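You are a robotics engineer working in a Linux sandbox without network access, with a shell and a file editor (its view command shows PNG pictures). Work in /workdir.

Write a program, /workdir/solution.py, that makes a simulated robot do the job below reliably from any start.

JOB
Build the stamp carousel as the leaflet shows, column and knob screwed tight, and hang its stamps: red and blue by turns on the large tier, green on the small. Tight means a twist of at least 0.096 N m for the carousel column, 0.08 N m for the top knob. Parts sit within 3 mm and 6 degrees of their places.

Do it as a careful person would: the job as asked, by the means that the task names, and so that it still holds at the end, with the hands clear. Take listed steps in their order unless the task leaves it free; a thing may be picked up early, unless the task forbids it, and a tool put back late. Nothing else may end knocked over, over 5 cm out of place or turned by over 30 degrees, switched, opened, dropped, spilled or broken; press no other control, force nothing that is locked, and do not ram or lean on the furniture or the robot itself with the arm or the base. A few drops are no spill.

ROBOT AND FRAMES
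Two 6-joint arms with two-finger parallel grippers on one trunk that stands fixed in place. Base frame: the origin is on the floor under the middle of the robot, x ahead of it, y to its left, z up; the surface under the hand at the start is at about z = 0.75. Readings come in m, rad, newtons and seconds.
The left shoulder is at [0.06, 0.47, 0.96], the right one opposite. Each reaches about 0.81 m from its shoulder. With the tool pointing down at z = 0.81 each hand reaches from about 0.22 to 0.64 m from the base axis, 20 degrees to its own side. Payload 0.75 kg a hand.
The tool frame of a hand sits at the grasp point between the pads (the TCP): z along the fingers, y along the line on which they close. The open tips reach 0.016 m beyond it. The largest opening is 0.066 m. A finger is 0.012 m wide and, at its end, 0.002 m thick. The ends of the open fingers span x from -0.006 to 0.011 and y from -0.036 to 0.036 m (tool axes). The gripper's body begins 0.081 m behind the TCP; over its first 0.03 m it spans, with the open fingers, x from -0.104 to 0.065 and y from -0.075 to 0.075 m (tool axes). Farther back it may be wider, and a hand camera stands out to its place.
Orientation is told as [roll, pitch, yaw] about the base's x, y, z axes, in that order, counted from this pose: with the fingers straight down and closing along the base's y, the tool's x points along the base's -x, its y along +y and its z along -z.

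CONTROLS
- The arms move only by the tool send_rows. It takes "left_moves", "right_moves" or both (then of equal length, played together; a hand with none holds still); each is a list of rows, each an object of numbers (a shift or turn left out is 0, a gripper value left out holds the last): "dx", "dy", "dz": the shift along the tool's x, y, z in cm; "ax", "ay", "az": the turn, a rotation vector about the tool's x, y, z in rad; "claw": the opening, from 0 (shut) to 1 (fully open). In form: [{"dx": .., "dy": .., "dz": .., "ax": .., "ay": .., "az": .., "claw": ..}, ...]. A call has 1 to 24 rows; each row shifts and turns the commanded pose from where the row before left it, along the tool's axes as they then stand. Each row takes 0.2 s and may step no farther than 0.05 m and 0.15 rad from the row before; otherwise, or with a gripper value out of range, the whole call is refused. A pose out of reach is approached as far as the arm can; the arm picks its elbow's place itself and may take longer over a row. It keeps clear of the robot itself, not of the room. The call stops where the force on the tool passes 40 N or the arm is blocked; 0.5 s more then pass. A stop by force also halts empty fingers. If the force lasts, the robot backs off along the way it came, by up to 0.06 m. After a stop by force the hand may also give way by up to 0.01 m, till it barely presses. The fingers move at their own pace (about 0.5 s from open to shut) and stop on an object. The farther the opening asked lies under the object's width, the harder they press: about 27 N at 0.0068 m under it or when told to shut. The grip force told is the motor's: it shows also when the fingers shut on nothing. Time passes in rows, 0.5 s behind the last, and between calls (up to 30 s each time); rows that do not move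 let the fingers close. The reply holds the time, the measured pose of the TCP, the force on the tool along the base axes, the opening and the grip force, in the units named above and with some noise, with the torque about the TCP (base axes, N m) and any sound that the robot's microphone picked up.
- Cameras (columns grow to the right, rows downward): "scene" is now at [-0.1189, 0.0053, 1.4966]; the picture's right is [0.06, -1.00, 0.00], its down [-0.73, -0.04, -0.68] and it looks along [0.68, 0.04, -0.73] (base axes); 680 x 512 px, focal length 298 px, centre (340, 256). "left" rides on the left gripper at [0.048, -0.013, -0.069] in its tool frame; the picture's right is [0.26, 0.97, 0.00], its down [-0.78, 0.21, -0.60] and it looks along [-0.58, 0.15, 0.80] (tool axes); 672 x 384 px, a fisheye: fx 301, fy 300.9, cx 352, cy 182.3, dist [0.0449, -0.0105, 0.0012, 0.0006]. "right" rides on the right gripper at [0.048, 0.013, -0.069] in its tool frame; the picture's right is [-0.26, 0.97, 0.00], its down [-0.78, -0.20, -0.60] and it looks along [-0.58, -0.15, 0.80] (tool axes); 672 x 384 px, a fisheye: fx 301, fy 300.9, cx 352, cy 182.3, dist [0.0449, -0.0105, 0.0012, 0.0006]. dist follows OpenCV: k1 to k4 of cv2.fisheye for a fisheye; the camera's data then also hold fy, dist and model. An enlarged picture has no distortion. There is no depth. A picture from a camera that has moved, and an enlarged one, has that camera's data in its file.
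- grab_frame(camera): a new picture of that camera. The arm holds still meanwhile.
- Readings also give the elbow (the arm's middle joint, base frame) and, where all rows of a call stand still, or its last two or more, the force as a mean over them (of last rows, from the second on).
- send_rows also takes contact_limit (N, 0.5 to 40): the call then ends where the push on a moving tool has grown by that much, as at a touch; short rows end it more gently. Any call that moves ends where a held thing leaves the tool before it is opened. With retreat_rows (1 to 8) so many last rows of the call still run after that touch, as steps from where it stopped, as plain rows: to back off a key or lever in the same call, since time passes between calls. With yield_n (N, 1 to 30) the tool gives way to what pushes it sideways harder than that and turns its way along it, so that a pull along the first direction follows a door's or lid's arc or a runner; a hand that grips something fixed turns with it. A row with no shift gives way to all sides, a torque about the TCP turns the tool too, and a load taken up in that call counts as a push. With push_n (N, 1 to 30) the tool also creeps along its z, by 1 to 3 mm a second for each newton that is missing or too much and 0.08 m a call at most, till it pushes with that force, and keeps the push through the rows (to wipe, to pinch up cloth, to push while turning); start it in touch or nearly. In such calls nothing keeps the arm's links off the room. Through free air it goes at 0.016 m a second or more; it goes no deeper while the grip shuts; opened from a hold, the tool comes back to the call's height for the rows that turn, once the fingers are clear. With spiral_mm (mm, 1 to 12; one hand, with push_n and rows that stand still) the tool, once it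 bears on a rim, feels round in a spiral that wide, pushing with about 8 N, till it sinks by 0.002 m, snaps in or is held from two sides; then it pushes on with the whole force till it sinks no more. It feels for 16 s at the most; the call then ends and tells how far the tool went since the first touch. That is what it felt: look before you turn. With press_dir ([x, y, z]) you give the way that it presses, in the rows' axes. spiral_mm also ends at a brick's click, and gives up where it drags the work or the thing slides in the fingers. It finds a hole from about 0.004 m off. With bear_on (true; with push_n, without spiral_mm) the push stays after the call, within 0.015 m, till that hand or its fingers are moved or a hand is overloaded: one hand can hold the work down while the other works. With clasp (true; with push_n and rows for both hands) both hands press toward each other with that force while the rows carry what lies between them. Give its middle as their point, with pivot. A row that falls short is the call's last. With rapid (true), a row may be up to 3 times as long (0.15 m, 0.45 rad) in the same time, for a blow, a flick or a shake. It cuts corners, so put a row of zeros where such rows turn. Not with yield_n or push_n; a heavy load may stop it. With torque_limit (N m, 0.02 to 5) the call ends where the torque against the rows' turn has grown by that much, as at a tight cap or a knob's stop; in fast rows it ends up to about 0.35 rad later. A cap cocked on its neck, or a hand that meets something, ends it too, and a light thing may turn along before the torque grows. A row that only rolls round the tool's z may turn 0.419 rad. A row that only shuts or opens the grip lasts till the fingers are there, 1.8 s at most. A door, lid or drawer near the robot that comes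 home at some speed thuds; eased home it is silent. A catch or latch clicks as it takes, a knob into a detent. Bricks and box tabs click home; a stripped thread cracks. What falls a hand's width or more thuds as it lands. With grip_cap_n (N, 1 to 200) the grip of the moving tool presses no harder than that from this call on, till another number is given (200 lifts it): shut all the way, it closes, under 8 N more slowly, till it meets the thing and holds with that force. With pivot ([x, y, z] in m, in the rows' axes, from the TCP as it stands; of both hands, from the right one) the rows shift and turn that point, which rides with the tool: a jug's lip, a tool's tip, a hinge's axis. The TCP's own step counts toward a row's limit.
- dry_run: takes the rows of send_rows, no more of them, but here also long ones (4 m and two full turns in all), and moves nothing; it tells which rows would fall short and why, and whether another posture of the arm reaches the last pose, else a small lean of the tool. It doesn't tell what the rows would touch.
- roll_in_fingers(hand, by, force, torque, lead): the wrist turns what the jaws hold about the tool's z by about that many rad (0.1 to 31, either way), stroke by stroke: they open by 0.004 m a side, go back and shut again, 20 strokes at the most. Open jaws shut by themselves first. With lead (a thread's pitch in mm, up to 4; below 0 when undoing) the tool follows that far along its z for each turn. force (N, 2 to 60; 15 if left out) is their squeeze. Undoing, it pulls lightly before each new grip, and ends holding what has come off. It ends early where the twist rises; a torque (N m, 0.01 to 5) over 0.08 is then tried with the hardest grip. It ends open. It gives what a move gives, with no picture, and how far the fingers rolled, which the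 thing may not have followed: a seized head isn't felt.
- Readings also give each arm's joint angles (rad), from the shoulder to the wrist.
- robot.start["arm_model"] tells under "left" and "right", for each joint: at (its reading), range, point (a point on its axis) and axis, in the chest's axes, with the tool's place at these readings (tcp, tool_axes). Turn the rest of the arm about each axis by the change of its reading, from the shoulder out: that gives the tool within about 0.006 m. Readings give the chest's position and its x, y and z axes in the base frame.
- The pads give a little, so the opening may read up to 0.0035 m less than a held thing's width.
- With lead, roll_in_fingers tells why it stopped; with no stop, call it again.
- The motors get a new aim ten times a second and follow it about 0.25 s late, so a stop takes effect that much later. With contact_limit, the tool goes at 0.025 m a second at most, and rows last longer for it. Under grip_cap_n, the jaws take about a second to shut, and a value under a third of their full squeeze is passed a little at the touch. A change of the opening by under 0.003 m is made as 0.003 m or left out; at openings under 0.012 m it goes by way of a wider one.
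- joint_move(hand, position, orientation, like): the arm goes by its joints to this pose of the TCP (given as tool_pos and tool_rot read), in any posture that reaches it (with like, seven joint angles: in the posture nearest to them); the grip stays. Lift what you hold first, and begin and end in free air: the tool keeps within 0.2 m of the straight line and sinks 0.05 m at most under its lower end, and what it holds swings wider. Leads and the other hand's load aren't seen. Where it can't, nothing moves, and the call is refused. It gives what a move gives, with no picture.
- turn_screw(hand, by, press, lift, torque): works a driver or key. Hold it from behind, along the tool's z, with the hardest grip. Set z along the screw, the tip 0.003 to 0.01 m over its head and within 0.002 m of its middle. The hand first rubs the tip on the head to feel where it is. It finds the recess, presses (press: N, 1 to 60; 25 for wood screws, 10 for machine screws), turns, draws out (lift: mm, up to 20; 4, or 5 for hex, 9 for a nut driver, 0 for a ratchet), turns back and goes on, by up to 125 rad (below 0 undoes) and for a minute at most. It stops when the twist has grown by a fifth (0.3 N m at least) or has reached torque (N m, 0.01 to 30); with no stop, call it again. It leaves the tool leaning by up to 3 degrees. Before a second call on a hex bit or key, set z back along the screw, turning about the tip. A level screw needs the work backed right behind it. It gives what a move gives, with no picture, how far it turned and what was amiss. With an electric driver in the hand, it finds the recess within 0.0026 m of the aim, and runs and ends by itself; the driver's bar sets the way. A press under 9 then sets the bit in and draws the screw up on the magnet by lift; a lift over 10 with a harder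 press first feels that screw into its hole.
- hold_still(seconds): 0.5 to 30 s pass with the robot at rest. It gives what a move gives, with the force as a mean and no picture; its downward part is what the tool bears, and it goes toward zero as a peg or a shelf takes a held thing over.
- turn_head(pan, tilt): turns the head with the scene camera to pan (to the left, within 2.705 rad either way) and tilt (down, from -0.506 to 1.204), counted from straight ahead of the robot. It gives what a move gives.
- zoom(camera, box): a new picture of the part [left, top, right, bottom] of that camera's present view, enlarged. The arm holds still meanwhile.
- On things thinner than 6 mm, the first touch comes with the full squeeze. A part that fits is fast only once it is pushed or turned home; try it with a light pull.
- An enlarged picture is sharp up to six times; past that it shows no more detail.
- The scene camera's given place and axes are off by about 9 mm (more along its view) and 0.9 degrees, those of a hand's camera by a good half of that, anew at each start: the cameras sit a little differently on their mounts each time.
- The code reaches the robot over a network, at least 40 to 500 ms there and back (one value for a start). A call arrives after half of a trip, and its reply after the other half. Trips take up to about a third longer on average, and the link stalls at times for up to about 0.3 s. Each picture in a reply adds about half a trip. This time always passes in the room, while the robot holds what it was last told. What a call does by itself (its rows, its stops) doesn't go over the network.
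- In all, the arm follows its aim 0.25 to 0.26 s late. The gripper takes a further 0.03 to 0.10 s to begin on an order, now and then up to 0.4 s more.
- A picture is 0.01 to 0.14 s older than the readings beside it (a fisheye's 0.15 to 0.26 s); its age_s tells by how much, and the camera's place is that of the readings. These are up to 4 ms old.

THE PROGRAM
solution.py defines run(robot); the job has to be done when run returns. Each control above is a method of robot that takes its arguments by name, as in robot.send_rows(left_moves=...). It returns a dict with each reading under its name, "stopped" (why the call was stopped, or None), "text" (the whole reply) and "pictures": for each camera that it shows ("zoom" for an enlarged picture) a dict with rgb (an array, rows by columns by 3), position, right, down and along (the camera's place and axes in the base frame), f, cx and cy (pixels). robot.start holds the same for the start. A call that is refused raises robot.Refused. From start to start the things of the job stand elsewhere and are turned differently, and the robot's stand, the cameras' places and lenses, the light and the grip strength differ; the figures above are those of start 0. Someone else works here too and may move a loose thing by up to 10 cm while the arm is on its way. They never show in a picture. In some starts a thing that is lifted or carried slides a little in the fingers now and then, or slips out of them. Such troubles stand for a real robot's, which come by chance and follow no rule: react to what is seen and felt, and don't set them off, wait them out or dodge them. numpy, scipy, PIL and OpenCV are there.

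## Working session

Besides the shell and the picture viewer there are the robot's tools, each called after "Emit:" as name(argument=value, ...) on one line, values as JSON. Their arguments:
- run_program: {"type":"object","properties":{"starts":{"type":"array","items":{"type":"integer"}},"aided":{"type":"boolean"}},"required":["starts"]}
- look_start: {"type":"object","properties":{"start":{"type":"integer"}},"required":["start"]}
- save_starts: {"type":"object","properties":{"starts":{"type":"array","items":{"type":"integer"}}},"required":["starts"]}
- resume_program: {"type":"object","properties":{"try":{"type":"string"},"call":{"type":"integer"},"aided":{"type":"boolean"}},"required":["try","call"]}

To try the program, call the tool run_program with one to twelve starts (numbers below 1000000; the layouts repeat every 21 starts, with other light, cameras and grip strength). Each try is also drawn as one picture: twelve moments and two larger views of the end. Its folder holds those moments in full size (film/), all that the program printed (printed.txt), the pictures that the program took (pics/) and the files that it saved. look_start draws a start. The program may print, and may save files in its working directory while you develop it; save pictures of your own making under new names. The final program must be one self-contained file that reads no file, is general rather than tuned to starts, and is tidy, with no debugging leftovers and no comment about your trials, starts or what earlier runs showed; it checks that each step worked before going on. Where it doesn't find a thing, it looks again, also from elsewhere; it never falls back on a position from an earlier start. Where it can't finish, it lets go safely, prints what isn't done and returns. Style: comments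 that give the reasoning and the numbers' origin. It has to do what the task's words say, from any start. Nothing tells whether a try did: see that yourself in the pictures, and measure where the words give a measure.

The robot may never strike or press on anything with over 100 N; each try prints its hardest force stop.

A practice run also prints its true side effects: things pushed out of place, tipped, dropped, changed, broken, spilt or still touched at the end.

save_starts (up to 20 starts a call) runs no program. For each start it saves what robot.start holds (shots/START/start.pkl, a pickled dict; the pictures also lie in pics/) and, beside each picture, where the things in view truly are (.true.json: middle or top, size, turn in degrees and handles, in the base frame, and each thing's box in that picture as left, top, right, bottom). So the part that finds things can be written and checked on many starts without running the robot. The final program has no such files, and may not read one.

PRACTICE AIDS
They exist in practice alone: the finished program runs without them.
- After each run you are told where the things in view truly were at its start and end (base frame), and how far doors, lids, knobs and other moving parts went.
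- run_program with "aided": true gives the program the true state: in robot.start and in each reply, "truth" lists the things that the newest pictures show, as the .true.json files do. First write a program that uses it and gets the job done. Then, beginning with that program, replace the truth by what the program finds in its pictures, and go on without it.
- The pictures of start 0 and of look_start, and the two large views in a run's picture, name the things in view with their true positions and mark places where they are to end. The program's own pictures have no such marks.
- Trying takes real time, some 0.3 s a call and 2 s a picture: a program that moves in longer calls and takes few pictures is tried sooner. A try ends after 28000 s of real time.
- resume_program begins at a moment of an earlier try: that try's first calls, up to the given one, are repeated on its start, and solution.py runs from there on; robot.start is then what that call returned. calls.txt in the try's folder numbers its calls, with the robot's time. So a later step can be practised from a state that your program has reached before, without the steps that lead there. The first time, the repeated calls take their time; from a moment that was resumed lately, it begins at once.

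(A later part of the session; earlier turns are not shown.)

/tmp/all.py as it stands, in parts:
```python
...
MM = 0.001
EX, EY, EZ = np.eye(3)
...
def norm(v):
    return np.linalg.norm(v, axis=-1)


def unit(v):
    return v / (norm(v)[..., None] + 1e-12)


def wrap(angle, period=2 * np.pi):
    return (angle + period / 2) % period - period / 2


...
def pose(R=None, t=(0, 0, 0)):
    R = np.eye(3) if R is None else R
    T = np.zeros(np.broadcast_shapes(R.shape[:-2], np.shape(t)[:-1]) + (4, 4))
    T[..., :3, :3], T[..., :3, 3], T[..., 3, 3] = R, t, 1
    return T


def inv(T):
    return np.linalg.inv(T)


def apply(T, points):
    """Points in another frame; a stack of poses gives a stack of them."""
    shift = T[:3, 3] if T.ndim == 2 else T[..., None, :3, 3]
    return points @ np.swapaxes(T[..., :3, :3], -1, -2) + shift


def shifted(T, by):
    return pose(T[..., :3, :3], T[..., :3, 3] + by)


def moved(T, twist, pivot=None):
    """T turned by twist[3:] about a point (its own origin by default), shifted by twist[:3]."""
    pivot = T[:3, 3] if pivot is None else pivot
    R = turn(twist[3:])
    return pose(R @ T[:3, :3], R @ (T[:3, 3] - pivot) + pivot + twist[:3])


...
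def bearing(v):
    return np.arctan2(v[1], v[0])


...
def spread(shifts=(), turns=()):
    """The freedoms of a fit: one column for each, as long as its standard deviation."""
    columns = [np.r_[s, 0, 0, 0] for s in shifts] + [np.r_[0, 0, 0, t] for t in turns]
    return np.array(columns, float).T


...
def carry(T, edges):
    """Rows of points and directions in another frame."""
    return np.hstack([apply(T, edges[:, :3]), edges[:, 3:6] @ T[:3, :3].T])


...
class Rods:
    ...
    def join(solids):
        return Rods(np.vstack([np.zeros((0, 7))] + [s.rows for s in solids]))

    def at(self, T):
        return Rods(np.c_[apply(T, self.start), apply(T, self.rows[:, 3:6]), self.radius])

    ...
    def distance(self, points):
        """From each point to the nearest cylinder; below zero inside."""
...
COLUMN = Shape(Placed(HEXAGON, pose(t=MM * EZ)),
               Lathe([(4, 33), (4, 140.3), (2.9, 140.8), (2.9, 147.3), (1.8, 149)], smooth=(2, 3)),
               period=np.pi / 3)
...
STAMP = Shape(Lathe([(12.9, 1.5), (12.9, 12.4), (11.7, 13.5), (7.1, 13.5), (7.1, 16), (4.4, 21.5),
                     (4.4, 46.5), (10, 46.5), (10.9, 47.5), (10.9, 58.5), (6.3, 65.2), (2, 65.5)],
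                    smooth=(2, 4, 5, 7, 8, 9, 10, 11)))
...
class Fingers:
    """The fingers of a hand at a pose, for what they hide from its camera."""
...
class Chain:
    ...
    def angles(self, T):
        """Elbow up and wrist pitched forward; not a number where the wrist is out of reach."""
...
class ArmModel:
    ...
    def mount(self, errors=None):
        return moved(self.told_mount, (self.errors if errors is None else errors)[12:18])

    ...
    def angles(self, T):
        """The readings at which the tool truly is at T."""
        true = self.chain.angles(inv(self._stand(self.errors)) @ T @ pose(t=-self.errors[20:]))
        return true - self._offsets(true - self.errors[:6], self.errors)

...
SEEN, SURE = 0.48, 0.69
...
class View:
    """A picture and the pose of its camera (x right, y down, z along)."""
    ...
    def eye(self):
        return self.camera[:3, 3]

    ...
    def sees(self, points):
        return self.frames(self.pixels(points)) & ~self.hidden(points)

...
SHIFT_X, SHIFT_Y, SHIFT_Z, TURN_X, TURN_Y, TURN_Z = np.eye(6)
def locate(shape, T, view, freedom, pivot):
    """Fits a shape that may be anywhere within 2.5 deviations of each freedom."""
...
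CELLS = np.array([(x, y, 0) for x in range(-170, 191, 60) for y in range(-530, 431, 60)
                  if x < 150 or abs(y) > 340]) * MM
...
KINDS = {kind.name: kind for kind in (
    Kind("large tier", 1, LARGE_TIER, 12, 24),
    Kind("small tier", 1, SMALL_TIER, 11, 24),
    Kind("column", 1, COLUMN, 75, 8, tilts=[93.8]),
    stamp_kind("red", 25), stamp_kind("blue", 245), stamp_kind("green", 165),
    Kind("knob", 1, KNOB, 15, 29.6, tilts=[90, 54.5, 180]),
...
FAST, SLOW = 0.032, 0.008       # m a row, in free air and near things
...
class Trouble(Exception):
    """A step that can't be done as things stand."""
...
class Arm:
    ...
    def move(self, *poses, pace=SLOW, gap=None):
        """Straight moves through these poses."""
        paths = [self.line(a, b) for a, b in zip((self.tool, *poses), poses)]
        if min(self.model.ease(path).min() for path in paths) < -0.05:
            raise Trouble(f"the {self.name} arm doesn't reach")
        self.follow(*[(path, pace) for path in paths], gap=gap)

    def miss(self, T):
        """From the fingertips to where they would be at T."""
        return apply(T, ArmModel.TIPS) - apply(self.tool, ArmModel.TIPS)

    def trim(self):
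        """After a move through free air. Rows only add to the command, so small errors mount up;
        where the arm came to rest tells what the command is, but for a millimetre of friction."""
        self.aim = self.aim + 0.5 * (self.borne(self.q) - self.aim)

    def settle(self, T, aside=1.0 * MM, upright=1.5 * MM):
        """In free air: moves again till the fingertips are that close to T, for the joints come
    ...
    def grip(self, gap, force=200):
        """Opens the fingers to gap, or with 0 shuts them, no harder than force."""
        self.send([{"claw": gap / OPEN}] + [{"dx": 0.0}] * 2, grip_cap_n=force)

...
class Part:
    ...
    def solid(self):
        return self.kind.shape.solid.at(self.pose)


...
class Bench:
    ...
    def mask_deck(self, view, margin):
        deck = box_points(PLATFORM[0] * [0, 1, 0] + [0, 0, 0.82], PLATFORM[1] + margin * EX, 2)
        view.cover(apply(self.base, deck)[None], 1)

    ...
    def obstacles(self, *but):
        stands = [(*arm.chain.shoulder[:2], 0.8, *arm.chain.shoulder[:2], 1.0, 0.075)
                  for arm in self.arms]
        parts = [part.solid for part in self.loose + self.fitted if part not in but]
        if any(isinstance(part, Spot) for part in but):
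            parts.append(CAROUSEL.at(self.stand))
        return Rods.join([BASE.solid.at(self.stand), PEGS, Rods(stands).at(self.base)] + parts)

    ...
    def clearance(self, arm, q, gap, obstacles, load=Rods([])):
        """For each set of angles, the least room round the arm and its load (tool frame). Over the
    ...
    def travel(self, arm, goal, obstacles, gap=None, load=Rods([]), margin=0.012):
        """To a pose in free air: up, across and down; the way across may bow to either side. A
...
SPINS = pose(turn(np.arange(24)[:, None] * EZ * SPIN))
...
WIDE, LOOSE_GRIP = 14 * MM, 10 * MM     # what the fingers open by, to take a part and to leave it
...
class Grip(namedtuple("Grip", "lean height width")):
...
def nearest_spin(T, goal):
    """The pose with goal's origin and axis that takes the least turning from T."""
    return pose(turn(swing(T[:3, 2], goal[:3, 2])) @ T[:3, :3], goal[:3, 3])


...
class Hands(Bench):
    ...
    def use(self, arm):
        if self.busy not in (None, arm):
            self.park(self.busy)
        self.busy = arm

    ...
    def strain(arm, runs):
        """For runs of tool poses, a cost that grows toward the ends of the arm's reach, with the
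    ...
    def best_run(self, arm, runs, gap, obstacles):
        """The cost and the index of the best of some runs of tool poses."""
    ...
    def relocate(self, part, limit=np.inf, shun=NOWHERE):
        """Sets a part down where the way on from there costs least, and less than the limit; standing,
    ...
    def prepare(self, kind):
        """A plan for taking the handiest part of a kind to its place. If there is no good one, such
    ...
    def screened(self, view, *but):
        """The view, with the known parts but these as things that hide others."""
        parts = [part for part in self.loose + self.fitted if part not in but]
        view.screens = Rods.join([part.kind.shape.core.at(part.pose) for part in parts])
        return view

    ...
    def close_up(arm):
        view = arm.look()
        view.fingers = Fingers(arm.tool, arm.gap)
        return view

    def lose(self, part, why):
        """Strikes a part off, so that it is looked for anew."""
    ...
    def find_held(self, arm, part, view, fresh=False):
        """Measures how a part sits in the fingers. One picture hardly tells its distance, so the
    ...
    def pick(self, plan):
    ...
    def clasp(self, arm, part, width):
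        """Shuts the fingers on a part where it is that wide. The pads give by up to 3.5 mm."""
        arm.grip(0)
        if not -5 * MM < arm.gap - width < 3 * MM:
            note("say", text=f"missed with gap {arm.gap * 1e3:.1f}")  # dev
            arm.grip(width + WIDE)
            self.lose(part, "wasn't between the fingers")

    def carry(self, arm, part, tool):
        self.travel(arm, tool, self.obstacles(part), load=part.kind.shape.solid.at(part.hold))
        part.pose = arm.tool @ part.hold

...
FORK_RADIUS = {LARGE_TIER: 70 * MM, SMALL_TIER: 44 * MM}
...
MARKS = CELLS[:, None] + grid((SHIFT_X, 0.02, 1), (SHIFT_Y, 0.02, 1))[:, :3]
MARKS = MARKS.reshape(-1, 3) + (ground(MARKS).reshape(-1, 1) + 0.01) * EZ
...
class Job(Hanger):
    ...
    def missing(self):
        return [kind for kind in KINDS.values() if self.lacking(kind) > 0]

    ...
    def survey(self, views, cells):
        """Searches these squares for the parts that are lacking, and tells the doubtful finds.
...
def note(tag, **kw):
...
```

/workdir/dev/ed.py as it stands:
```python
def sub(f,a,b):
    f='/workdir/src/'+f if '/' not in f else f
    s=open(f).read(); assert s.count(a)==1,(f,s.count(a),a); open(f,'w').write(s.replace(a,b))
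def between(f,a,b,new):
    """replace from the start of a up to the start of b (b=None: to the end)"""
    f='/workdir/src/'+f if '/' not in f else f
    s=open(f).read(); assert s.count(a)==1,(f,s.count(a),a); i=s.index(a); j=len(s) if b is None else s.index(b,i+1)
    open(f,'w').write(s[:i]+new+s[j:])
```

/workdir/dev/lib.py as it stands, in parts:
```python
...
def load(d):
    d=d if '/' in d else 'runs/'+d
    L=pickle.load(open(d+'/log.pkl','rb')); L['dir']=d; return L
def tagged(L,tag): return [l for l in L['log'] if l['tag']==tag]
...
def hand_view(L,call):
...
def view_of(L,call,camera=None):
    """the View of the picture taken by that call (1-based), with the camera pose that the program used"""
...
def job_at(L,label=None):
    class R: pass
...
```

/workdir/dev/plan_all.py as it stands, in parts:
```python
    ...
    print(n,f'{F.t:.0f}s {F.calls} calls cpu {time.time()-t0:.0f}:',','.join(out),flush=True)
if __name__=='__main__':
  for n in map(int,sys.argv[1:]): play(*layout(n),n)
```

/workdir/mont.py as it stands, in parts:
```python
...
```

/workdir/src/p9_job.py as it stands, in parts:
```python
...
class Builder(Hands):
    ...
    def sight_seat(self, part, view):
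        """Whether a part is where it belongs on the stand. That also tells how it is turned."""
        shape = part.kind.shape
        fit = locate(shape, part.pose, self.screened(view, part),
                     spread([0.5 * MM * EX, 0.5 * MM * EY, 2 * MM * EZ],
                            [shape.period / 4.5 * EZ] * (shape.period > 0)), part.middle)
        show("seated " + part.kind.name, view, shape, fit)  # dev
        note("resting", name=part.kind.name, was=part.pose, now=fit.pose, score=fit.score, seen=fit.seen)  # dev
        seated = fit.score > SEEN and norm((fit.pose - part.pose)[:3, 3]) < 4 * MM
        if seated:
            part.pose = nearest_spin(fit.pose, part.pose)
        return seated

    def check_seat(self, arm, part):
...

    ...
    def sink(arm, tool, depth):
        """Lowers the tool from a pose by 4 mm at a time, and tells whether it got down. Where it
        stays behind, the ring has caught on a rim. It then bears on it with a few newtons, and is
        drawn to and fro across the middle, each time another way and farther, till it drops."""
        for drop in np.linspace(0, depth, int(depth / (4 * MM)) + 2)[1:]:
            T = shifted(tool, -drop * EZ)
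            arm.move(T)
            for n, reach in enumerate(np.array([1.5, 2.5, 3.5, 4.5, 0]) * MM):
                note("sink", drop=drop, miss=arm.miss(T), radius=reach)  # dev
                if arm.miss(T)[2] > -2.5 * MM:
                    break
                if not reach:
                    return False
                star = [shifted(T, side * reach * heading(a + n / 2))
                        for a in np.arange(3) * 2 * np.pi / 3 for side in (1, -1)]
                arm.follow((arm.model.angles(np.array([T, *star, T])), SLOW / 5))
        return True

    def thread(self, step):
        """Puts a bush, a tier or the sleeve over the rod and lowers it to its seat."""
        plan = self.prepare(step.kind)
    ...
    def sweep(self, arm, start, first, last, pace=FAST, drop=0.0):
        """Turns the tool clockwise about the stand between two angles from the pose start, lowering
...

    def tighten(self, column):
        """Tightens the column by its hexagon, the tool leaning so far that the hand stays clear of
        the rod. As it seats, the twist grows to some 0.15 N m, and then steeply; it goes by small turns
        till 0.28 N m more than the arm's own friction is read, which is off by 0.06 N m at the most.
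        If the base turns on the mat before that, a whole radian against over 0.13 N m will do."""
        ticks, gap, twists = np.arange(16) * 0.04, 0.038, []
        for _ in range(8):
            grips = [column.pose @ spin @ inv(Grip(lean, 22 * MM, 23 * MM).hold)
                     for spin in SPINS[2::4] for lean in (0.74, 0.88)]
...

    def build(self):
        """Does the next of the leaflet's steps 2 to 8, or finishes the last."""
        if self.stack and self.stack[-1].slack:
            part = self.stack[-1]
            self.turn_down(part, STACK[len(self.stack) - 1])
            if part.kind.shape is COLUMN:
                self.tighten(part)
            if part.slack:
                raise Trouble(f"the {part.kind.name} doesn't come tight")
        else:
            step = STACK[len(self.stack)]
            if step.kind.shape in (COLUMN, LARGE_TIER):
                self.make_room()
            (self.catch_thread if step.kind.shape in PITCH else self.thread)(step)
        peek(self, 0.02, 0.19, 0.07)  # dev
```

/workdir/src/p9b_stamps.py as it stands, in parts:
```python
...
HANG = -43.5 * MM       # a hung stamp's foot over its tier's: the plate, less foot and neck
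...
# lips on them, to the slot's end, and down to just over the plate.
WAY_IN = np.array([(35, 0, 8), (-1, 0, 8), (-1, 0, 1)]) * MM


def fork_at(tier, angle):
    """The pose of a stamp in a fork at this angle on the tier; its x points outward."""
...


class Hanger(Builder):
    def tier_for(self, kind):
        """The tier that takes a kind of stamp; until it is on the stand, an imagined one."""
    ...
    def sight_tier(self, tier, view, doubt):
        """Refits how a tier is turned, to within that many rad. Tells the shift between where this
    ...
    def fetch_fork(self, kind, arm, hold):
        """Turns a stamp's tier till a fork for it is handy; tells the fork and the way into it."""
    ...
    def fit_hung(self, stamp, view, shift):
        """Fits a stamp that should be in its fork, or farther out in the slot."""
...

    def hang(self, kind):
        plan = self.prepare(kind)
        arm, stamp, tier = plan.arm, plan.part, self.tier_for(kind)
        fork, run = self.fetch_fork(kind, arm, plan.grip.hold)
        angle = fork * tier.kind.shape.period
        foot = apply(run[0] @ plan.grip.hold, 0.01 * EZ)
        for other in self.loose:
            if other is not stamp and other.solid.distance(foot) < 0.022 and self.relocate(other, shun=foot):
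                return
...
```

```bash
cd /workdir && sed -n 60,191p src/p2_shapes.py
```

```text
        if self.height > 5 * MM:
            edges += [line(corner, corner + self.height * EZ, step)
                      for corner in self.corners[shows | np.roll(shows, 1)]]
        return np.vstack(edges)


class Lines:
    """Straight edges that always show."""
    core = solid = Rods([])

    def __init__(self, ends):
        self.ends = np.array(ends, float) * MM

    def outline(self, eye, step):
        return np.vstack([line(a, b, step) for a, b in self.ends])


class Placed:
    """A shape at a pose, as a piece of a larger one."""

    def __init__(self, shape, T):
        self.shape, self.pose = shape, T
        self.core, self.solid = shape.core.at(T), shape.solid.at(T)

    def outline(self, eye, step):
        return carry(self.pose, self.shape.outline(apply(inv(self.pose), eye), step))


class Shape:
    """Pieces that hide one another. It looks the same after a turn by period about its z."""

    def __init__(self, *pieces, period=0.0):
        self.pieces, self.period = pieces, period
        self.core = Rods.join([piece.core for piece in pieces])
        self.solid = Rods.join([piece.solid for piece in pieces])
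        ends = np.vstack([np.zeros((1, 3)), self.solid.start, self.solid.rows[:, 3:6]])
        self.height = ends[:, 2].max()
        self.radius = max([0, *(norm(self.solid.rows[:, 3:5]) + self.solid.radius)])

    @property
    def corners(self):
        """Points on its rims and edges."""
        return np.vstack([self.outline(eye, 2 * MM)[:, :3] for eye in (EX, -EX)])

    def outline(self, eye, step):
        edges = np.vstack([piece.outline(eye, step) for piece in self.pieces])
        return edges[~self.core.hides(edges[:, :3], eye, -0.1 * MM)]


def tier_shape(forks, seat, disc, height):
    """A hub on a plate with forks; a stamp hangs in each at the radius seat."""
    side = [(np.sqrt(disc ** 2 - 36) - seat, 6), (-15, 6), (-9, 10.5), (17, 10.5), (17, 7.7),
            (12.2, 5.5), (-2.3, 5.5), (-5, 2.3)]
    fork = [(seat + x, -y, 0) for x, y in side] + [(seat + x, y, 0) for x, y in side[::-1]]
    fork.append(disc * heading(np.pi / forks))
    bars = [(disc, 0, 1.5, seat - 5, 0, 1.5, 6), (seat - 15, -8, 2, seat + 17, -8, 2, 2.7),
            (seat - 15, 8, 2, seat + 17, 8, 2, 2.7)]
    turns = [pose(turn(EZ * 2 * np.pi * k / forks)) for k in range(forks)]
    middle = [(0, 0, 0, 0, 0, 3, disc)]
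    plate = Prism(np.vstack([apply(T, np.array(fork))[:, :2] for T in turns]), 3,
                  core=[(0, 0, 0, 0, 0, 3, disc - 1)],
                  solid=np.vstack([middle] + [Rods(bars).at(T).rows for T in turns]))
    hub = Lathe([(12, 3), (12, height - 1), (11, height)], bore=4.3, smooth=(1,))
    return Shape(plate, hub, period=2 * np.pi / forks)


def board_shape():
    """The board with the rail along its back, the mat, and the carousel's base on the mat."""
    front, rail, back, half = -125, 147.8, 156, 345
    ends = [[(x, -half, z), (x, half, z)]
            for x, z in ((front, 0), (rail, 0), (rail, 14.5), (back, 14.5))]
    ends += [[(front, y, 0), (rail, y, 0)] for y in (-half, half)]
    mat = [(75, 75, 1), (-75, 75, 1), (-75, -75, 1), (75, -75, 1)]
    return Shape(Lines(ends + list(zip(mat, mat[1:] + mat[:1]))),
                 Lathe([(62, 4.4), (61.3, 9.9), (46, 15.9)]))


def finger_shape(gap):
    """The edges of both fingers that the hand camera sees against the room (tool frame)."""
    edges = np.array([[(7.3, -0.2, 16), (13.2, 3.2, -15)], [(-2.5, -0.3, 16), (-20.6, 4.9, -35)],
                      [(7.4, 1.4, 16), (12.7, 14.3, -12)], [(7.3, -0.2, 16), (-2.5, -0.3, 16)]])
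    edges[..., 1] += gap / MM / 2
    return Shape(Lines(np.vstack([edges, edges * [1, -1, 1]])))


BOARD = board_shape()
BASE = Shape(Lathe([(62, 4.4), (61.3, 9.9), (46, 15.9), (17.7, 20), (14.6, 26.6), (3.9, 27),
                    (3.9, 33), (2.9, 35)], smooth=(3, 6)))
HEXAGON = Prism([12.7 * heading(k * np.pi / 3)[:2] for k in range(6)], 31,
                core=[(0, 0, 0, 0, 0, 31, 11)], solid=[(0, 0, -1, 0, 0, 32, 12.7)])
COLUMN = Shape(Placed(HEXAGON, pose(t=MM * EZ)),
               Lathe([(4, 33), (4, 140.3), (2.9, 140.8), (2.9, 147.3), (1.8, 149)], smooth=(2, 3)),
               period=np.pi / 3)
BUSH = Shape(Lathe([(9.7, 0), (9.7, 10)], bore=4.25))
SLEEVE = Shape(Lathe([(8, 0), (8, 50)], bore=4.3))
KNOB = Shape(Lathe([(3, 0), (8.1, 0), (8.1, 5.5), (14.8, 9.3), (14.8, 17.7), (13, 22)], smooth=(4,)))
STAMP = Shape(Lathe([(12.9, 1.5), (12.9, 12.4), (11.7, 13.5), (7.1, 13.5), (7.1, 16), (4.4, 21.5),
                     (4.4, 46.5), (10, 46.5), (10.9, 47.5), (10.9, 58.5), (6.3, 65.2), (2, 65.5)],
                    smooth=(2, 4, 5, 7, 8, 9, 10, 11)))
LARGE_TIER = tier_shape(forks=8, seat=70, disc=33, height=19)
SMALL_TIER = tier_shape(forks=4, seat=44, disc=21, height=17)

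# A finger's cross-sections from its tip back: z, least and most x, and inner and outer y
# counted from the gap's edge.
FINGER = np.array([(16, -3, 8, 0, 2), (-20, -16, 15, 3.5, 18), (-45, -25, 28, 4, 28),
                   (-81, -35, 28, 6, 28)]) * MM


def finger_corners(gap, sections=FINGER):
    """The corners of the two fingers in the tool frame: finger, section, corner, xyz."""
    z, x0, x1, y0, y1 = sections.T
    corners = np.array([(x0, y0, z), (x1, y0, z), (x1, y1, z), (x0, y1, z)]).transpose(2, 0, 1)
    corners = corners + gap / 2 * EY
    return np.array([corners, corners * [1, -1, 1]])


class Fingers:
    """The fingers of a hand at a pose, for what they hide from its camera."""
    LEVELS = np.r_[16.5:-30:-1, -30:-66:-3] * MM

    def __init__(self, tool, gap):
        self.inward, self.gap = inv(tool), gap
        self.sections = [np.interp(-self.LEVELS, -FINGER[:, 0], column) for column in FINGER.T[1:]]

    def hides(self, points, eye, margin):
        points, eye = apply(self.inward, points), apply(self.inward, eye)
        share = (self.LEVELS - eye[2]) / (points[:, 2:] - eye[2] + 1e-12)
        x, y = (eye[k] + share * (points[:, k, None] - eye[k]) for k in (0, 1))
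        y = np.abs(y) - self.gap / 2
        x0, x1, y0, y1 = self.sections
        return ((share > 0) & (share < 1) & (x > x0 - margin) & (x < x1 + margin)
                & (y > y0 - margin) & (y < y1 + margin)).any(1)
```

```bash
cd /workdir && cat > /tmp/t.py <<'E'
exec(open('/workdir/dev/lib.py').read())
res={}
cases=[]
for d in ('020_start8','020_start27','020_start15','020_start17'):
    L=load(d); log=[l for l in L['log'] if l['tag'] in('resting','say','held')]
    for i,l in enumerate(log):
        if l['tag']=='say' and l['text'].startswith('in fork') and log[i-1]['tag']=='resting' and 'tier' in log[i-1]['name']:
            a,h,st=log[i-1],log[i-2],log[i+2]
            lk=[x for x in tagged(L,'look') if x['call']==a['call']][0]
            pic=dict(L['start']['pictures'][lk['arm']]); pic['rgb']=np.zeros((384,672,3),np.uint8)
            cases.append((a['name'],lk,pic,a['now'],h['now'],st['was']))
for name,lk,pic,P,hold,seat in cases:
    shape=KINDS[name].shape; x=unit((seat-P)[:3,3]*[1,1,0]); y=np.cross(EZ,x); R=FORK_RADIUS[shape]
    F=np.array([P[:3,3]+(R+a)*x+b*y+3*MM*EZ for a in np.arange(-5,18,3)*MM for b in np.array([-10.5,-5.5,5.5,10.5])*MM])
    side=np.sign((lk['camera']-lk['tool'])[:3,3]@y)
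    for o in (0,15):
      for s in (-30,-20,0,20,30):
        for u in (0,20,35,50,65):
            D=pose(t=(o*x+s*side*y+u*EZ)*MM); v=View(pic,D@lk['camera']); v.fingers=Fingers(D@lk['tool'],.0205); v.screens=STAMP.core.at(D@lk['tool']@hold)
            ray=unit(v.eye-F.mean(0))
            res.setdefault((name,o,s,u),[]).append((v.sees(F).mean(),np.degrees(np.arcsin(ray[2])),norm(v.eye-F.mean(0))*1e3))
for name in ('large tier','small tier'):
  for o in (0,15):
    print(name,'out',o,'(rows side; cols up 0,20,35,50,65): mean/min seen, elev, dist')
    for s in (-30,-20,0,20,30): print(f'{s:4d}',' | '.join('%.2f/%.2f %2.0f %3.0f'%(np.mean(r:=np.array(res[name,o,s,u]),0)[0],r[:,0].min(),r[:,1].mean(),r[:,2].mean()) for u in (0,20,35,50,65)))
E
python3 /tmp/t.py
```

```text
large tier out 0 (rows side; cols up 0,20,35,50,65): mean/min seen, elev, dist
 -30 0.40/0.00 33 121 | 0.84/0.25 40 133 | 0.95/0.44 45 143 | 0.94/0.03 49 154 | 0.84/0.00 52 165
 -20 0.26/0.00 33 120 | 0.71/0.09 40 132 | 0.89/0.50 45 142 | 0.82/0.28 49 153 | 0.66/0.00 52 165
   0 0.08/0.00 33 122 | 0.36/0.00 40 134 | 0.52/0.09 44 144 | 0.35/0.03 48 155 | 0.17/0.00 52 166
  20 0.05/0.00 31 127 | 0.35/0.00 38 138 | 0.59/0.12 43 148 | 0.56/0.19 47 158 | 0.42/0.00 50 170
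  30 0.09/0.00 30 130 | 0.49/0.00 37 141 | 0.77/0.16 42 151 | 0.82/0.28 46 161 | 0.66/0.00 49 172
large tier out 15 (rows side; cols up 0,20,35,50,65): mean/min seen, elev, dist
 -30 0.22/0.00 30 133 | 0.58/0.00 36 144 | 0.83/0.19 41 154 | 0.94/0.31 45 164 | 0.93/0.00 48 175
 -20 0.23/0.00 30 133 | 0.44/0.00 37 144 | 0.73/0.09 41 153 | 0.88/0.41 45 163 | 0.82/0.16 49 174
   0 0.24/0.00 29 134 | 0.20/0.00 36 145 | 0.42/0.00 41 155 | 0.52/0.03 45 165 | 0.38/0.03 48 176
  20 0.13/0.00 28 139 | 0.13/0.00 35 149 | 0.39/0.00 39 158 | 0.54/0.22 43 168 | 0.51/0.06 47 179
  30 0.16/0.00 28 142 | 0.19/0.00 34 152 | 0.47/0.00 39 161 | 0.72/0.00 43 171 | 0.72/0.19 46 181
small tier out 0 (rows side; cols up 0,20,35,50,65): mean/min seen, elev, dist
 -30 0.71/0.25 34 118 | 1.00/0.97 41 130 | 1.00/1.00 46 140 | 0.94/0.25 50 151 | 0.87/0.00 53 163
 -20 0.43/0.03 33 118 | 0.92/0.66 41 130 | 0.99/0.94 45 141 | 0.88/0.31 49 151 | 0.79/0.00 53 163
   0 0.08/0.00 32 122 | 0.41/0.03 39 134 | 0.61/0.38 44 144 | 0.43/0.09 48 155 | 0.28/0.00 51 166
  20 0.16/0.00 30 129 | 0.16/0.00 37 140 | 0.37/0.00 42 150 | 0.39/0.00 46 160 | 0.23/0.00 49 171
  30 0.19/0.00 29 134 | 0.21/0.00 36 144 | 0.47/0.00 41 154 | 0.59/0.00 45 164 | 0.47/0.00 48 175
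small tier out 15 (rows side; cols up 0,20,35,50,65): mean/min seen, elev, dist
 -30 0.45/0.00 30 130 | 0.90/0.69 37 141 | 1.00/1.00 42 150 | 0.99/0.88 46 161 | 0.93/0.00 49 172
 -20 0.23/0.00 30 131 | 0.72/0.38 37 142 | 0.98/0.81 41 151 | 0.99/0.94 45 161 | 0.90/0.00 49 172
   0 0.18/0.00 29 134 | 0.25/0.00 36 145 | 0.58/0.16 40 154 | 0.71/0.41 44 164 | 0.57/0.03 48 175
  20 0.40/0.00 28 141 | 0.09/0.00 34 151 | 0.21/0.00 39 160 | 0.32/0.03 43 169 | 0.34/0.06 46 180
  30 0.44/0.00 27 145 | 0.13/0.00 33 155 | 0.20/0.00 38 163 | 0.34/0.00 42 173 | 0.44/0.00 45 183
```

```bash
cd /workdir && cat > /tmp/e.py <<'E'
exec(open('/workdir/dev/ed.py').read())
sub('p9b_stamps.py','''WAY_IN = np.array([(35, 0, 8), (-1, 0, 8), (-1, 0, 1)]) * MM
''','''WAY_IN = np.array([(35, 0, 8), (-1, 0, 8), (-1, 0, 1)]) * MM
PRONGS = np.array([(x, y, 3) for x in range(-5, 18, 3) for y in (-10, -6, 6, 10)]) * MM - HANG * EZ
''')
between('p9b_stamps.py','    def hang(self, kind):',None,'''    def vantage(self, arm, stamp, fork, tool):
        """With the tool at its pose before a fork, the held stamp hides that fork. Tells a pose
        higher up and to one side from which the hand camera sees the most of its prongs."""
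        view = View(arm.lens, arm.model.mount())
        view.fingers, view.screens = Fingers(np.eye(4), arm.gap), STAMP.core.at(stamp.hold)
        shifts = np.array([(0, y, z) for z in (35, 50, 20) for y in (-20, 20, -30, 30)]) * MM
        tools = shifted(tool, shifts @ fork[:3, :3].T)
        tools = tools[self.strain(arm, tools[:, None]) < np.inf]
        rooms = self.clearance(arm, arm.model.angles(tools), arm.gap, self.obstacles(stamp),
                               STAMP.solid.at(stamp.hold))
        return max([tool, *tools[rooms > 5 * MM]],
                   key=lambda T: view.sees(apply(inv(T) @ fork, PRONGS)).sum())

    @staticmethod
    def slide_in(arm, way):
        """Goes the way into a fork, and tells whether the hand got there. Friction leaves it up to
        4 mm off; farther, the stamp has missed the slot."""
        arm.move(way[1], pace=SLOW / 2)
        if norm(arm.miss(way[1])) > 1.2 * MM:
            arm.move(way[1])
        arm.move(way[2])
        note("say", text=f"in fork, miss {(arm.miss(way[2]) * 1e3).round(1)}")  # dev
        return norm(arm.miss(way[2])) < 5 * MM

    def insert(self, arm, stamp, tier, angle, start):
        """Brings a held stamp into the fork at this angle, by way of the tool pose start. Tells the
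        tool's poses on the way in."""
        for _ in range(3):
            self.carry(arm, stamp, self.vantage(arm, stamp, fork_at(tier, angle), start))
            view = self.close_up(arm)
            self.find_held(arm, stamp, view)
            shift = self.sight_tier(tier, view, 0.2)
            seat = shifted(fork_at(tier, angle), shift)
            way = np.array([nearest_spin(stamp.pose, T) @ inv(stamp.hold)
                            for T in shifted(seat, WAY_IN @ seat[:3, :3].T)])
            start = way[0]
            self.carry(arm, stamp, start)
            arm.settle(start)
            if self.slide_in(arm, way):
                return way
            arm.move(way[1], start)
        raise Trouble(f"the {stamp.kind.name} doesn't go into its fork")

    def hang(self, kind):
        plan = self.prepare(kind)
        arm, stamp, tier = plan.arm, plan.part, self.tier_for(kind)
        fork, run = self.fetch_fork(kind, arm, plan.grip.hold)
        angle = fork * tier.kind.shape.period
        foot = apply(run[0] @ plan.grip.hold, 0.01 * EZ)
        for other in self.loose:
            if other is not stamp and other.solid.distance(foot) < 0.022:
                if self.relocate(other, shun=foot):
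                    return
        self.pick(plan)
        way = self.insert(arm, stamp, tier, angle, run[0])
        outward = unit((way[0] - way[1])[:3, 3])
        for _ in range(3):
            arm.grip(kind.width + LOOSE_GRIP)
            self.loose = [part for part in self.loose if part is not stamp]
            tier.stamps[fork], stamp.pose, stamp.hold = stamp, fork_at(tier, angle), None
            arm.move(arm.tool @ pose(t=-0.035 * EZ))
            view = self.close_up(arm)
            shift = self.sight_tier(tier, view, 0.2)
            fit = self.fit_hung(stamp, view, shift)
            if fit.score < SEEN:
                del tier.stamps[fork]
                self.lose(stamp, "doesn't hang in its fork")
            # It has to be within 3 mm of its seat, and the picture tells that to about 1 mm.
            out = (apply(fit.pose, -HANG * EZ) - apply(stamp.pose, -HANG * EZ) - shift) @ outward
            note("say", text=f"out {out * 1e3:.1f}")  # dev
            if out < 2 * MM:
                return
            arm.move(shifted(way[2], (out + MM) * outward - MM * EZ))
            arm.grip(0)
            way = shifted(way, -MM * outward)
            self.slide_in(arm, way)
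        raise Trouble(f"the {kind.name} doesn't go home in its fork")
''')
# column / knob heights from above
sub('p9_job.py','''        """Whether a part is where it belongs on the stand. That also tells how it is turned."""
        shape = part.kind.shape
        fit = locate(shape, part.pose, self.screened(view, part),
                     spread([0.5 * MM * EX, 0.5 * MM * EY, 2 * MM * EZ],''','''        """Whether a part is where it belongs on the stand. That also tells how it is turned. Seen
        along its rod, the column's height is guesswork; but it can only stand or have fallen."""
        shape = part.kind.shape
        fit = locate(shape, part.pose, self.screened(view, part),
                     spread([0.5 * MM * EX, 0.5 * MM * EY, (0.7 if shape is COLUMN else 2) * MM * EZ],''')
sub('p9_job.py','''        drawn to and fro across the middle, each time another way and farther, till it drops."""''','''        drawn to and fro across the middle, each time another way and farther, till it drops. The
        arm's friction alone may keep it 4 mm behind, so only a greater lag makes it give up."""''')
sub('p9_job.py','''            for n, reach in enumerate(np.array([1.5, 2.5, 3.5, 4.5, 0]) * MM):
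                note("sink", drop=drop, miss=arm.miss(T), radius=reach)  # dev
                if arm.miss(T)[2] > -2.5 * MM:
                    break
                if not reach:
                    return False
''','''            for n, reach in enumerate(np.array([1.5, 2.5, 3.5, 4.5]) * MM):
                note("sink", drop=drop, miss=arm.miss(T), radius=reach)  # dev
                if arm.miss(T)[2] > -2.5 * MM:
                    break
''')
sub('p9_job.py','''SLOW / 5))
        return True
''','''SLOW / 5))
            if arm.miss(T)[2] < -4.5 * MM:
                return False
        return True
''')
between('p9_job.py','    def tighten(self, column):','    def build(self):','''    def hexagon_stroke(self, column, gap):
        """An arm that can grip the column's hexagon and turn it, the tool leaning so far that the hand
        stays clear of the rod: the arm, the tool's poses before and at the grip, and the angles of
        the turn, 0.04 rad apart. The stroke is 0.6 rad if the arm's reach allows it."""
        grips = [column.pose @ spin @ inv(Grip(lean, 22 * MM, 23 * MM).hold)
                 for spin in SPINS[2::4] for lean in (0.74, 0.88)]
        for count in (16, 10, 7, 4):
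            ticks = np.arange(count) * 0.04
            runs = np.array([[T @ pose(t=-0.04 * EZ)]
                             + [moved(T, -angle * TURN_Z, self.stand[:3, 3]) for angle in ticks[::3]]
                             for T in grips])
            for arm in sorted(self.arms, key=lambda arm: arm is not self.busy):
                cost, k = self.best_run(arm, runs, gap, self.obstacles())
                if cost < np.inf:
                    return arm, runs[k, 0], runs[k, 1], ticks
        raise Trouble("neither hand gets at the column's hexagon")

    def tighten(self, column):
        """Tightens the column by its hexagon. As it seats, the twist grows to some 0.15 N m, and then
        steeply; it goes by small turns till 0.28 N m more than the arm's own friction is read, which
        is off by 0.06 N m at the most. If the base turns on the mat before that, a whole radian
        against over 0.13 N m will do."""
        gap, twists = 0.038, []
        for _ in range(10):
            arm, before, start, ticks = self.hexagon_stroke(column, gap)
            self.use(arm)
            self.travel(arm, before, self.obstacles(), gap=gap)
            thought = column.pose
            self.check_seat(arm, column)
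            turned = wrap(bearing(column.pose[:3, 0]) - bearing(thought[:3, 0]), COLUMN.period)
            if abs(turned) > 0.1:               # the stroke may no longer be within reach
                continue
            start = moved(start, np.r_[(column.pose - thought)[:3, 3], turned * EZ], thought[:3, 3])
            arm.move(start)
            arm.trim()
            marks = np.linspace(0, ticks[-1], 6)
            idle = [self.sweep(arm, start, a, b, SLOW) for a, b in zip(marks, marks[1:])]
            self.sweep(arm, start, ticks[-1], 0)
            arm.settle(start)
            self.clasp(arm, column, 23 * MM)
            for a, b in zip(ticks, ticks[1:]):
                twists.append(self.sweep(arm, start, a, b, SLOW) - np.median(idle))
                if twists[-1] > 0.28 or np.sum(np.array(twists) > 0.13) * ticks[1] > 1:
                    column.slack = False
                    break
            note("say", text=f"hex {len(ticks)} gap {arm.gap * 1e3:.1f} idle {np.round(idle, 2)} twists {np.round(twists, 2)}")  # dev
            arm.grip(gap)
            arm.move(arm.tool @ pose(t=-0.04 * EZ))
            self.check_seat(arm, column)
            if not column.slack:
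                return

''')
E
python3 /tmp/e.py; for s in 30 33 25 35 24 27 22 8 11 15 17 18; do python3 dev/r.py 020_start$s 0 450 | grep -B1 -A2 "hex gap" | grep -v stack | cut -c1-200 | sed "s/^/$s /" | sed 's/grip \[[^]]*\]//'; done
```

```text
30 c408 t1060 resting column 0.74 0.89  d [ 0.1 -0.4  1.8] rot [ 0.   0.  -1.7]
30 c427 t1092 hex gap 21.5 idle [0.15 0.15 0.15 0.1  0.11] twists [0.1  0.06 0.11 0.12 0.15 0.09 0.09 0.3 ]
30 c430 t1096 resting column 0.67 0.88  d [ 0.1 -0.2  0.2] rot [  0.    0.  -10.1]
33 c192 t627 resting column 0.75 0.90  d [ 0.   0.2 -0.1] rot [-0.   0.  -1.8]
33 c210 t665 hex gap 21.3 idle [0.12 0.12 0.1  0.09 0.14] twists [0.04 0.08 0.12 0.12 0.14 0.16 0.18 0.16 0.17 0.3 ]
33 c213 t670 resting column 0.80 0.90  d [0.2 0.2 0.4] rot [ -0.    0.  -21.1]
25 c149 t428 resting column 0.75 0.96  d [0.1 0.1 0.6] rot [ 0.   0.  -1.5]
25 c167 t461 hex gap 21.6 idle [ 0.1  -0.01  0.11 -0.    0.11] twists [0.1  0.04 0.09 0.15 0.15 0.15 0.18 0.26 0.41]
25 c170 t465 resting column 0.71 0.96  d [ 0.  -0.2  0.8] rot [  0.    0.  -18.4]
35 c181 t496 resting column 0.77 0.89  d [0.  0.1 0.6] rot [ 0.  -0.  -3.3]
35 c199 t528 hex gap 21.5 idle [ 0.06  0.1  -0.03  0.06  0.12] twists [0.14 0.14 0.16 0.15 0.16 0.2  0.21 0.22 0.38]
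35 c202 t532 resting column 0.77 0.89  d [-0.1 -0.1  0.9] rot [ -0.   -0.  -18.1]
24 c174 t500 resting column 0.81 0.92  d [ 0.   0.  -0.4] rot [ 0.  -0.  -2.5]
24 c192 t533 hex gap 21.4 idle [0.08 0.09 0.03 0.1  0.08] twists [0.12 0.12 0.17 0.12 0.13 0.19 0.18 0.21 0.18 0.39]
24 c195 t537 resting column 0.76 0.91  d [ 0.   0.1 -0. ] rot [  0.   -0.  -19.7]
27 c177 t551 resting column 0.70 0.92  d [0.1 0.4 0.6] rot [ 0.  -0.   1.3]
27 c197 t594 hex gap 21.6 idle [0.11 0.09 0.1  0.12 0.1 ] twists [0.12 0.16 0.11 0.18 0.14 0.18 0.19 0.2  0.18 0.23 0.4 ]
27 c200 t598 resting column 0.71 0.91  d [0.3 0.4 0.4] rot [ -0.    0.  -21.4]
22 c200 t520 resting column 0.72 0.96  d [ 0.2  0.1 -0.3] rot [-0.  -0.  -4.2]
22 c218 t554 hex gap 21.5 idle [0.06 0.13 0.08 0.07 0.13] twists [0.17 0.06 0.15 0.21 0.19 0.21 0.23 0.41]
22 c221 t558 resting column 0.73 0.93  d [-0.2  0.  -0.3] rot [ -0.   -0.  -15.3]
8 c178 t450 resting column 0.73 0.93  d [-0.   0.2  0.6] rot [ 0.   0.  -2.6]
8 c197 t482 hex gap 21.4 idle [0.08 0.1  0.1  0.14 0.12] twists [0.14 0.16 0.12 0.12 0.13 0.16 0.21 0.15 0.17 0.37]
8 c200 t486 resting column 0.68 0.94  d [0.1 0.2 0.3] rot [  0.   -0.  -19.1]
11 c195 t535 resting column 0.76 0.92  d [ 0.  -0.   0.4] rot [-0.  -0.  -1.3]
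11 c214 t571 hex gap 21.5 idle [0.09 0.11 0.11 0.13 0.09] twists [0.1  0.07 0.12 0.14 0.18 0.17 0.21 0.17 0.15 0.35]
11 c217 t575 resting column 0.73 0.92  d [0.1 0.3 0.3] rot [ -0.   -0.  -20.2]
15 c161 t435 resting column 0.84 0.91  d [ 0.1 -0.   0.5] rot [ 0.   0.  -2.5]
15 c179 t468 hex gap 21.4 idle [0.09 0.11 0.11 0.1  0.1 ] twists [0.19 0.15 0.19 0.22 0.19 0.23 0.27 0.18 0.48]
15 c182 t471 resting column 0.78 0.91  d [-0.1  0.   0.1] rot [  0.    0.  -18.3]
17 c172 t489 resting column 0.80 0.91  d [ 0.  -0.   0.5] rot [ 0.   0.  -1.9]
17 c190 t525 hex gap 21.3 idle [0.09 0.12 0.11 0.1  0.13] twists [0.12 0.1  0.12 0.19 0.15 0.19 0.2  0.24 0.21 0.44]
17 c193 t529 resting column 0.77 0.90  d [0.1 0.2 0.7] rot [  0.    0.  -19.8]
18 c216 t675 resting column 0.79 0.90  d [-0.2 -0.1  0.1] rot [-0.  -0.  -3.4]
18 c234 t710 hex gap 21.2 idle [0.06 0.09 0.11 0.08 0.1 ] twists [0.11 0.15 0.17 0.16 0.16 0.21 0.17 0.21 0.37]
18 c237 t715 resting column 0.76 0.89  d [-0.4 -0.   0.7] rot [ -0.   -0.  -17.1]
```

```bash
cd /workdir && cat > dev/b_pool.py <<'E'
"""replay of the first look_around of a run: doubts and their evidence per view"""
exec(open('/workdir/dev/lib.py').read())
def replay(run):
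    L=load(run); S=tagged(L,'state')[0]; J=job_at(L); c1=S['call']
    outs=[l for l in tagged(L,'say') if l['text'].startswith('lookout') and l['call']<=c1]
    if not outs: return
    names=eval(outs[0]['text'].split(' for ')[1]); truth={}
    for l in L['log']:
        if l['tag']=='resting' and l['name'] in names and l['score']>.55 and l['call']>c1: truth.setdefault(l['name'],l['now'])
    J.loose=[p for p in J.loose if p.kind.name not in names or KINDS[p.kind.name].count>1]
    if not J.missing(): return
    cb=[l for l in tagged(L,'say') if l['text'].startswith('board')][0]['call']
    views=[view_of(L,c) for c in (cb-2,cb-1,cb)]
    for v in views: J.mask_deck(v,.004)
    J.accept=lambda p:False
    doubts=J.survey(views,CELLS); allv=list(views); src=[0]*len(doubts)
    for n,o in enumerate(outs):
        v,T=hand_view(L,o['call']+1)
        sight=np.clip((0.38-norm(MARKS-v.eye))/0.2,0,1)*v.sees(MARKS)
        d=J.survey([v],CELLS[sight.reshape(len(CELLS),-1).any(1)]); doubts+=d; src+=[n+1]*len(d); allv.append(v)
    pickle.dump(dict(views=allv,doubts=[(p.kind.name,p.pose,p.score,s) for p,s in zip(doubts,src)],truth=truth),open(f'/tmp/pool_{run}.pkl','wb'))
    print(run,names,len(outs),len(doubts),flush=True)
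if __name__=='__main__':
    for r in sys.argv[1:]: replay(r)
E
(python3 dev/b_pool.py 020_start30 020_start24 020_start22 020_start35 019_start3 019_start2 019_start9 > /tmp/o1 2>&1 & python3 dev/b_pool.py 020_start33 020_start18 019_start12 019_start14 019_start16 019_start13 019_start0 019_start19 > /tmp/o2 2>&1; wait); cat /tmp/o1 /tmp/o2
```

```text
020_start30 ['sleeve'] 12 17
020_start24 ['sleeve'] 7 10
020_start22 ['sleeve'] 2 10
020_start35 ['sleeve'] 1 11
Traceback (most recent call last):
  File "/workdir/dev/b_pool.py", line 24, in <module>
    for r in sys.argv[1:]: replay(r)
                           ~~~~~~^^^
  File "/workdir/dev/b_pool.py", line 12, in replay
    cb=[l for l in tagged(L,'say') if l['text'].startswith('board')][0]['call']
       ~~~~~~~~~~~~~~~~~~~~~~~~~~~~~~~~~~~~~~~~~~~~~~~~~~~~~~~~~~~~~^^^
IndexError: list index out of range
020_start33 ['sleeve'] 12 8
020_start18 ['column'] 9 6
Traceback (most recent call last):
  File "/workdir/dev/b_pool.py", line 24, in <module>
    for r in sys.argv[1:]: replay(r)
                           ~~~~~~^^^
  File "/workdir/dev/b_pool.py", line 12, in replay
    cb=[l for l in tagged(L,'say') if l['text'].startswith('board')][0]['call']
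       ~~~~~~~~~~~~~~~~~~~~~~~~~~~~~~~~~~~~~~~~~~~~~~~~~~~~~~~~~~~~~^^^
IndexError: list index out of range
```

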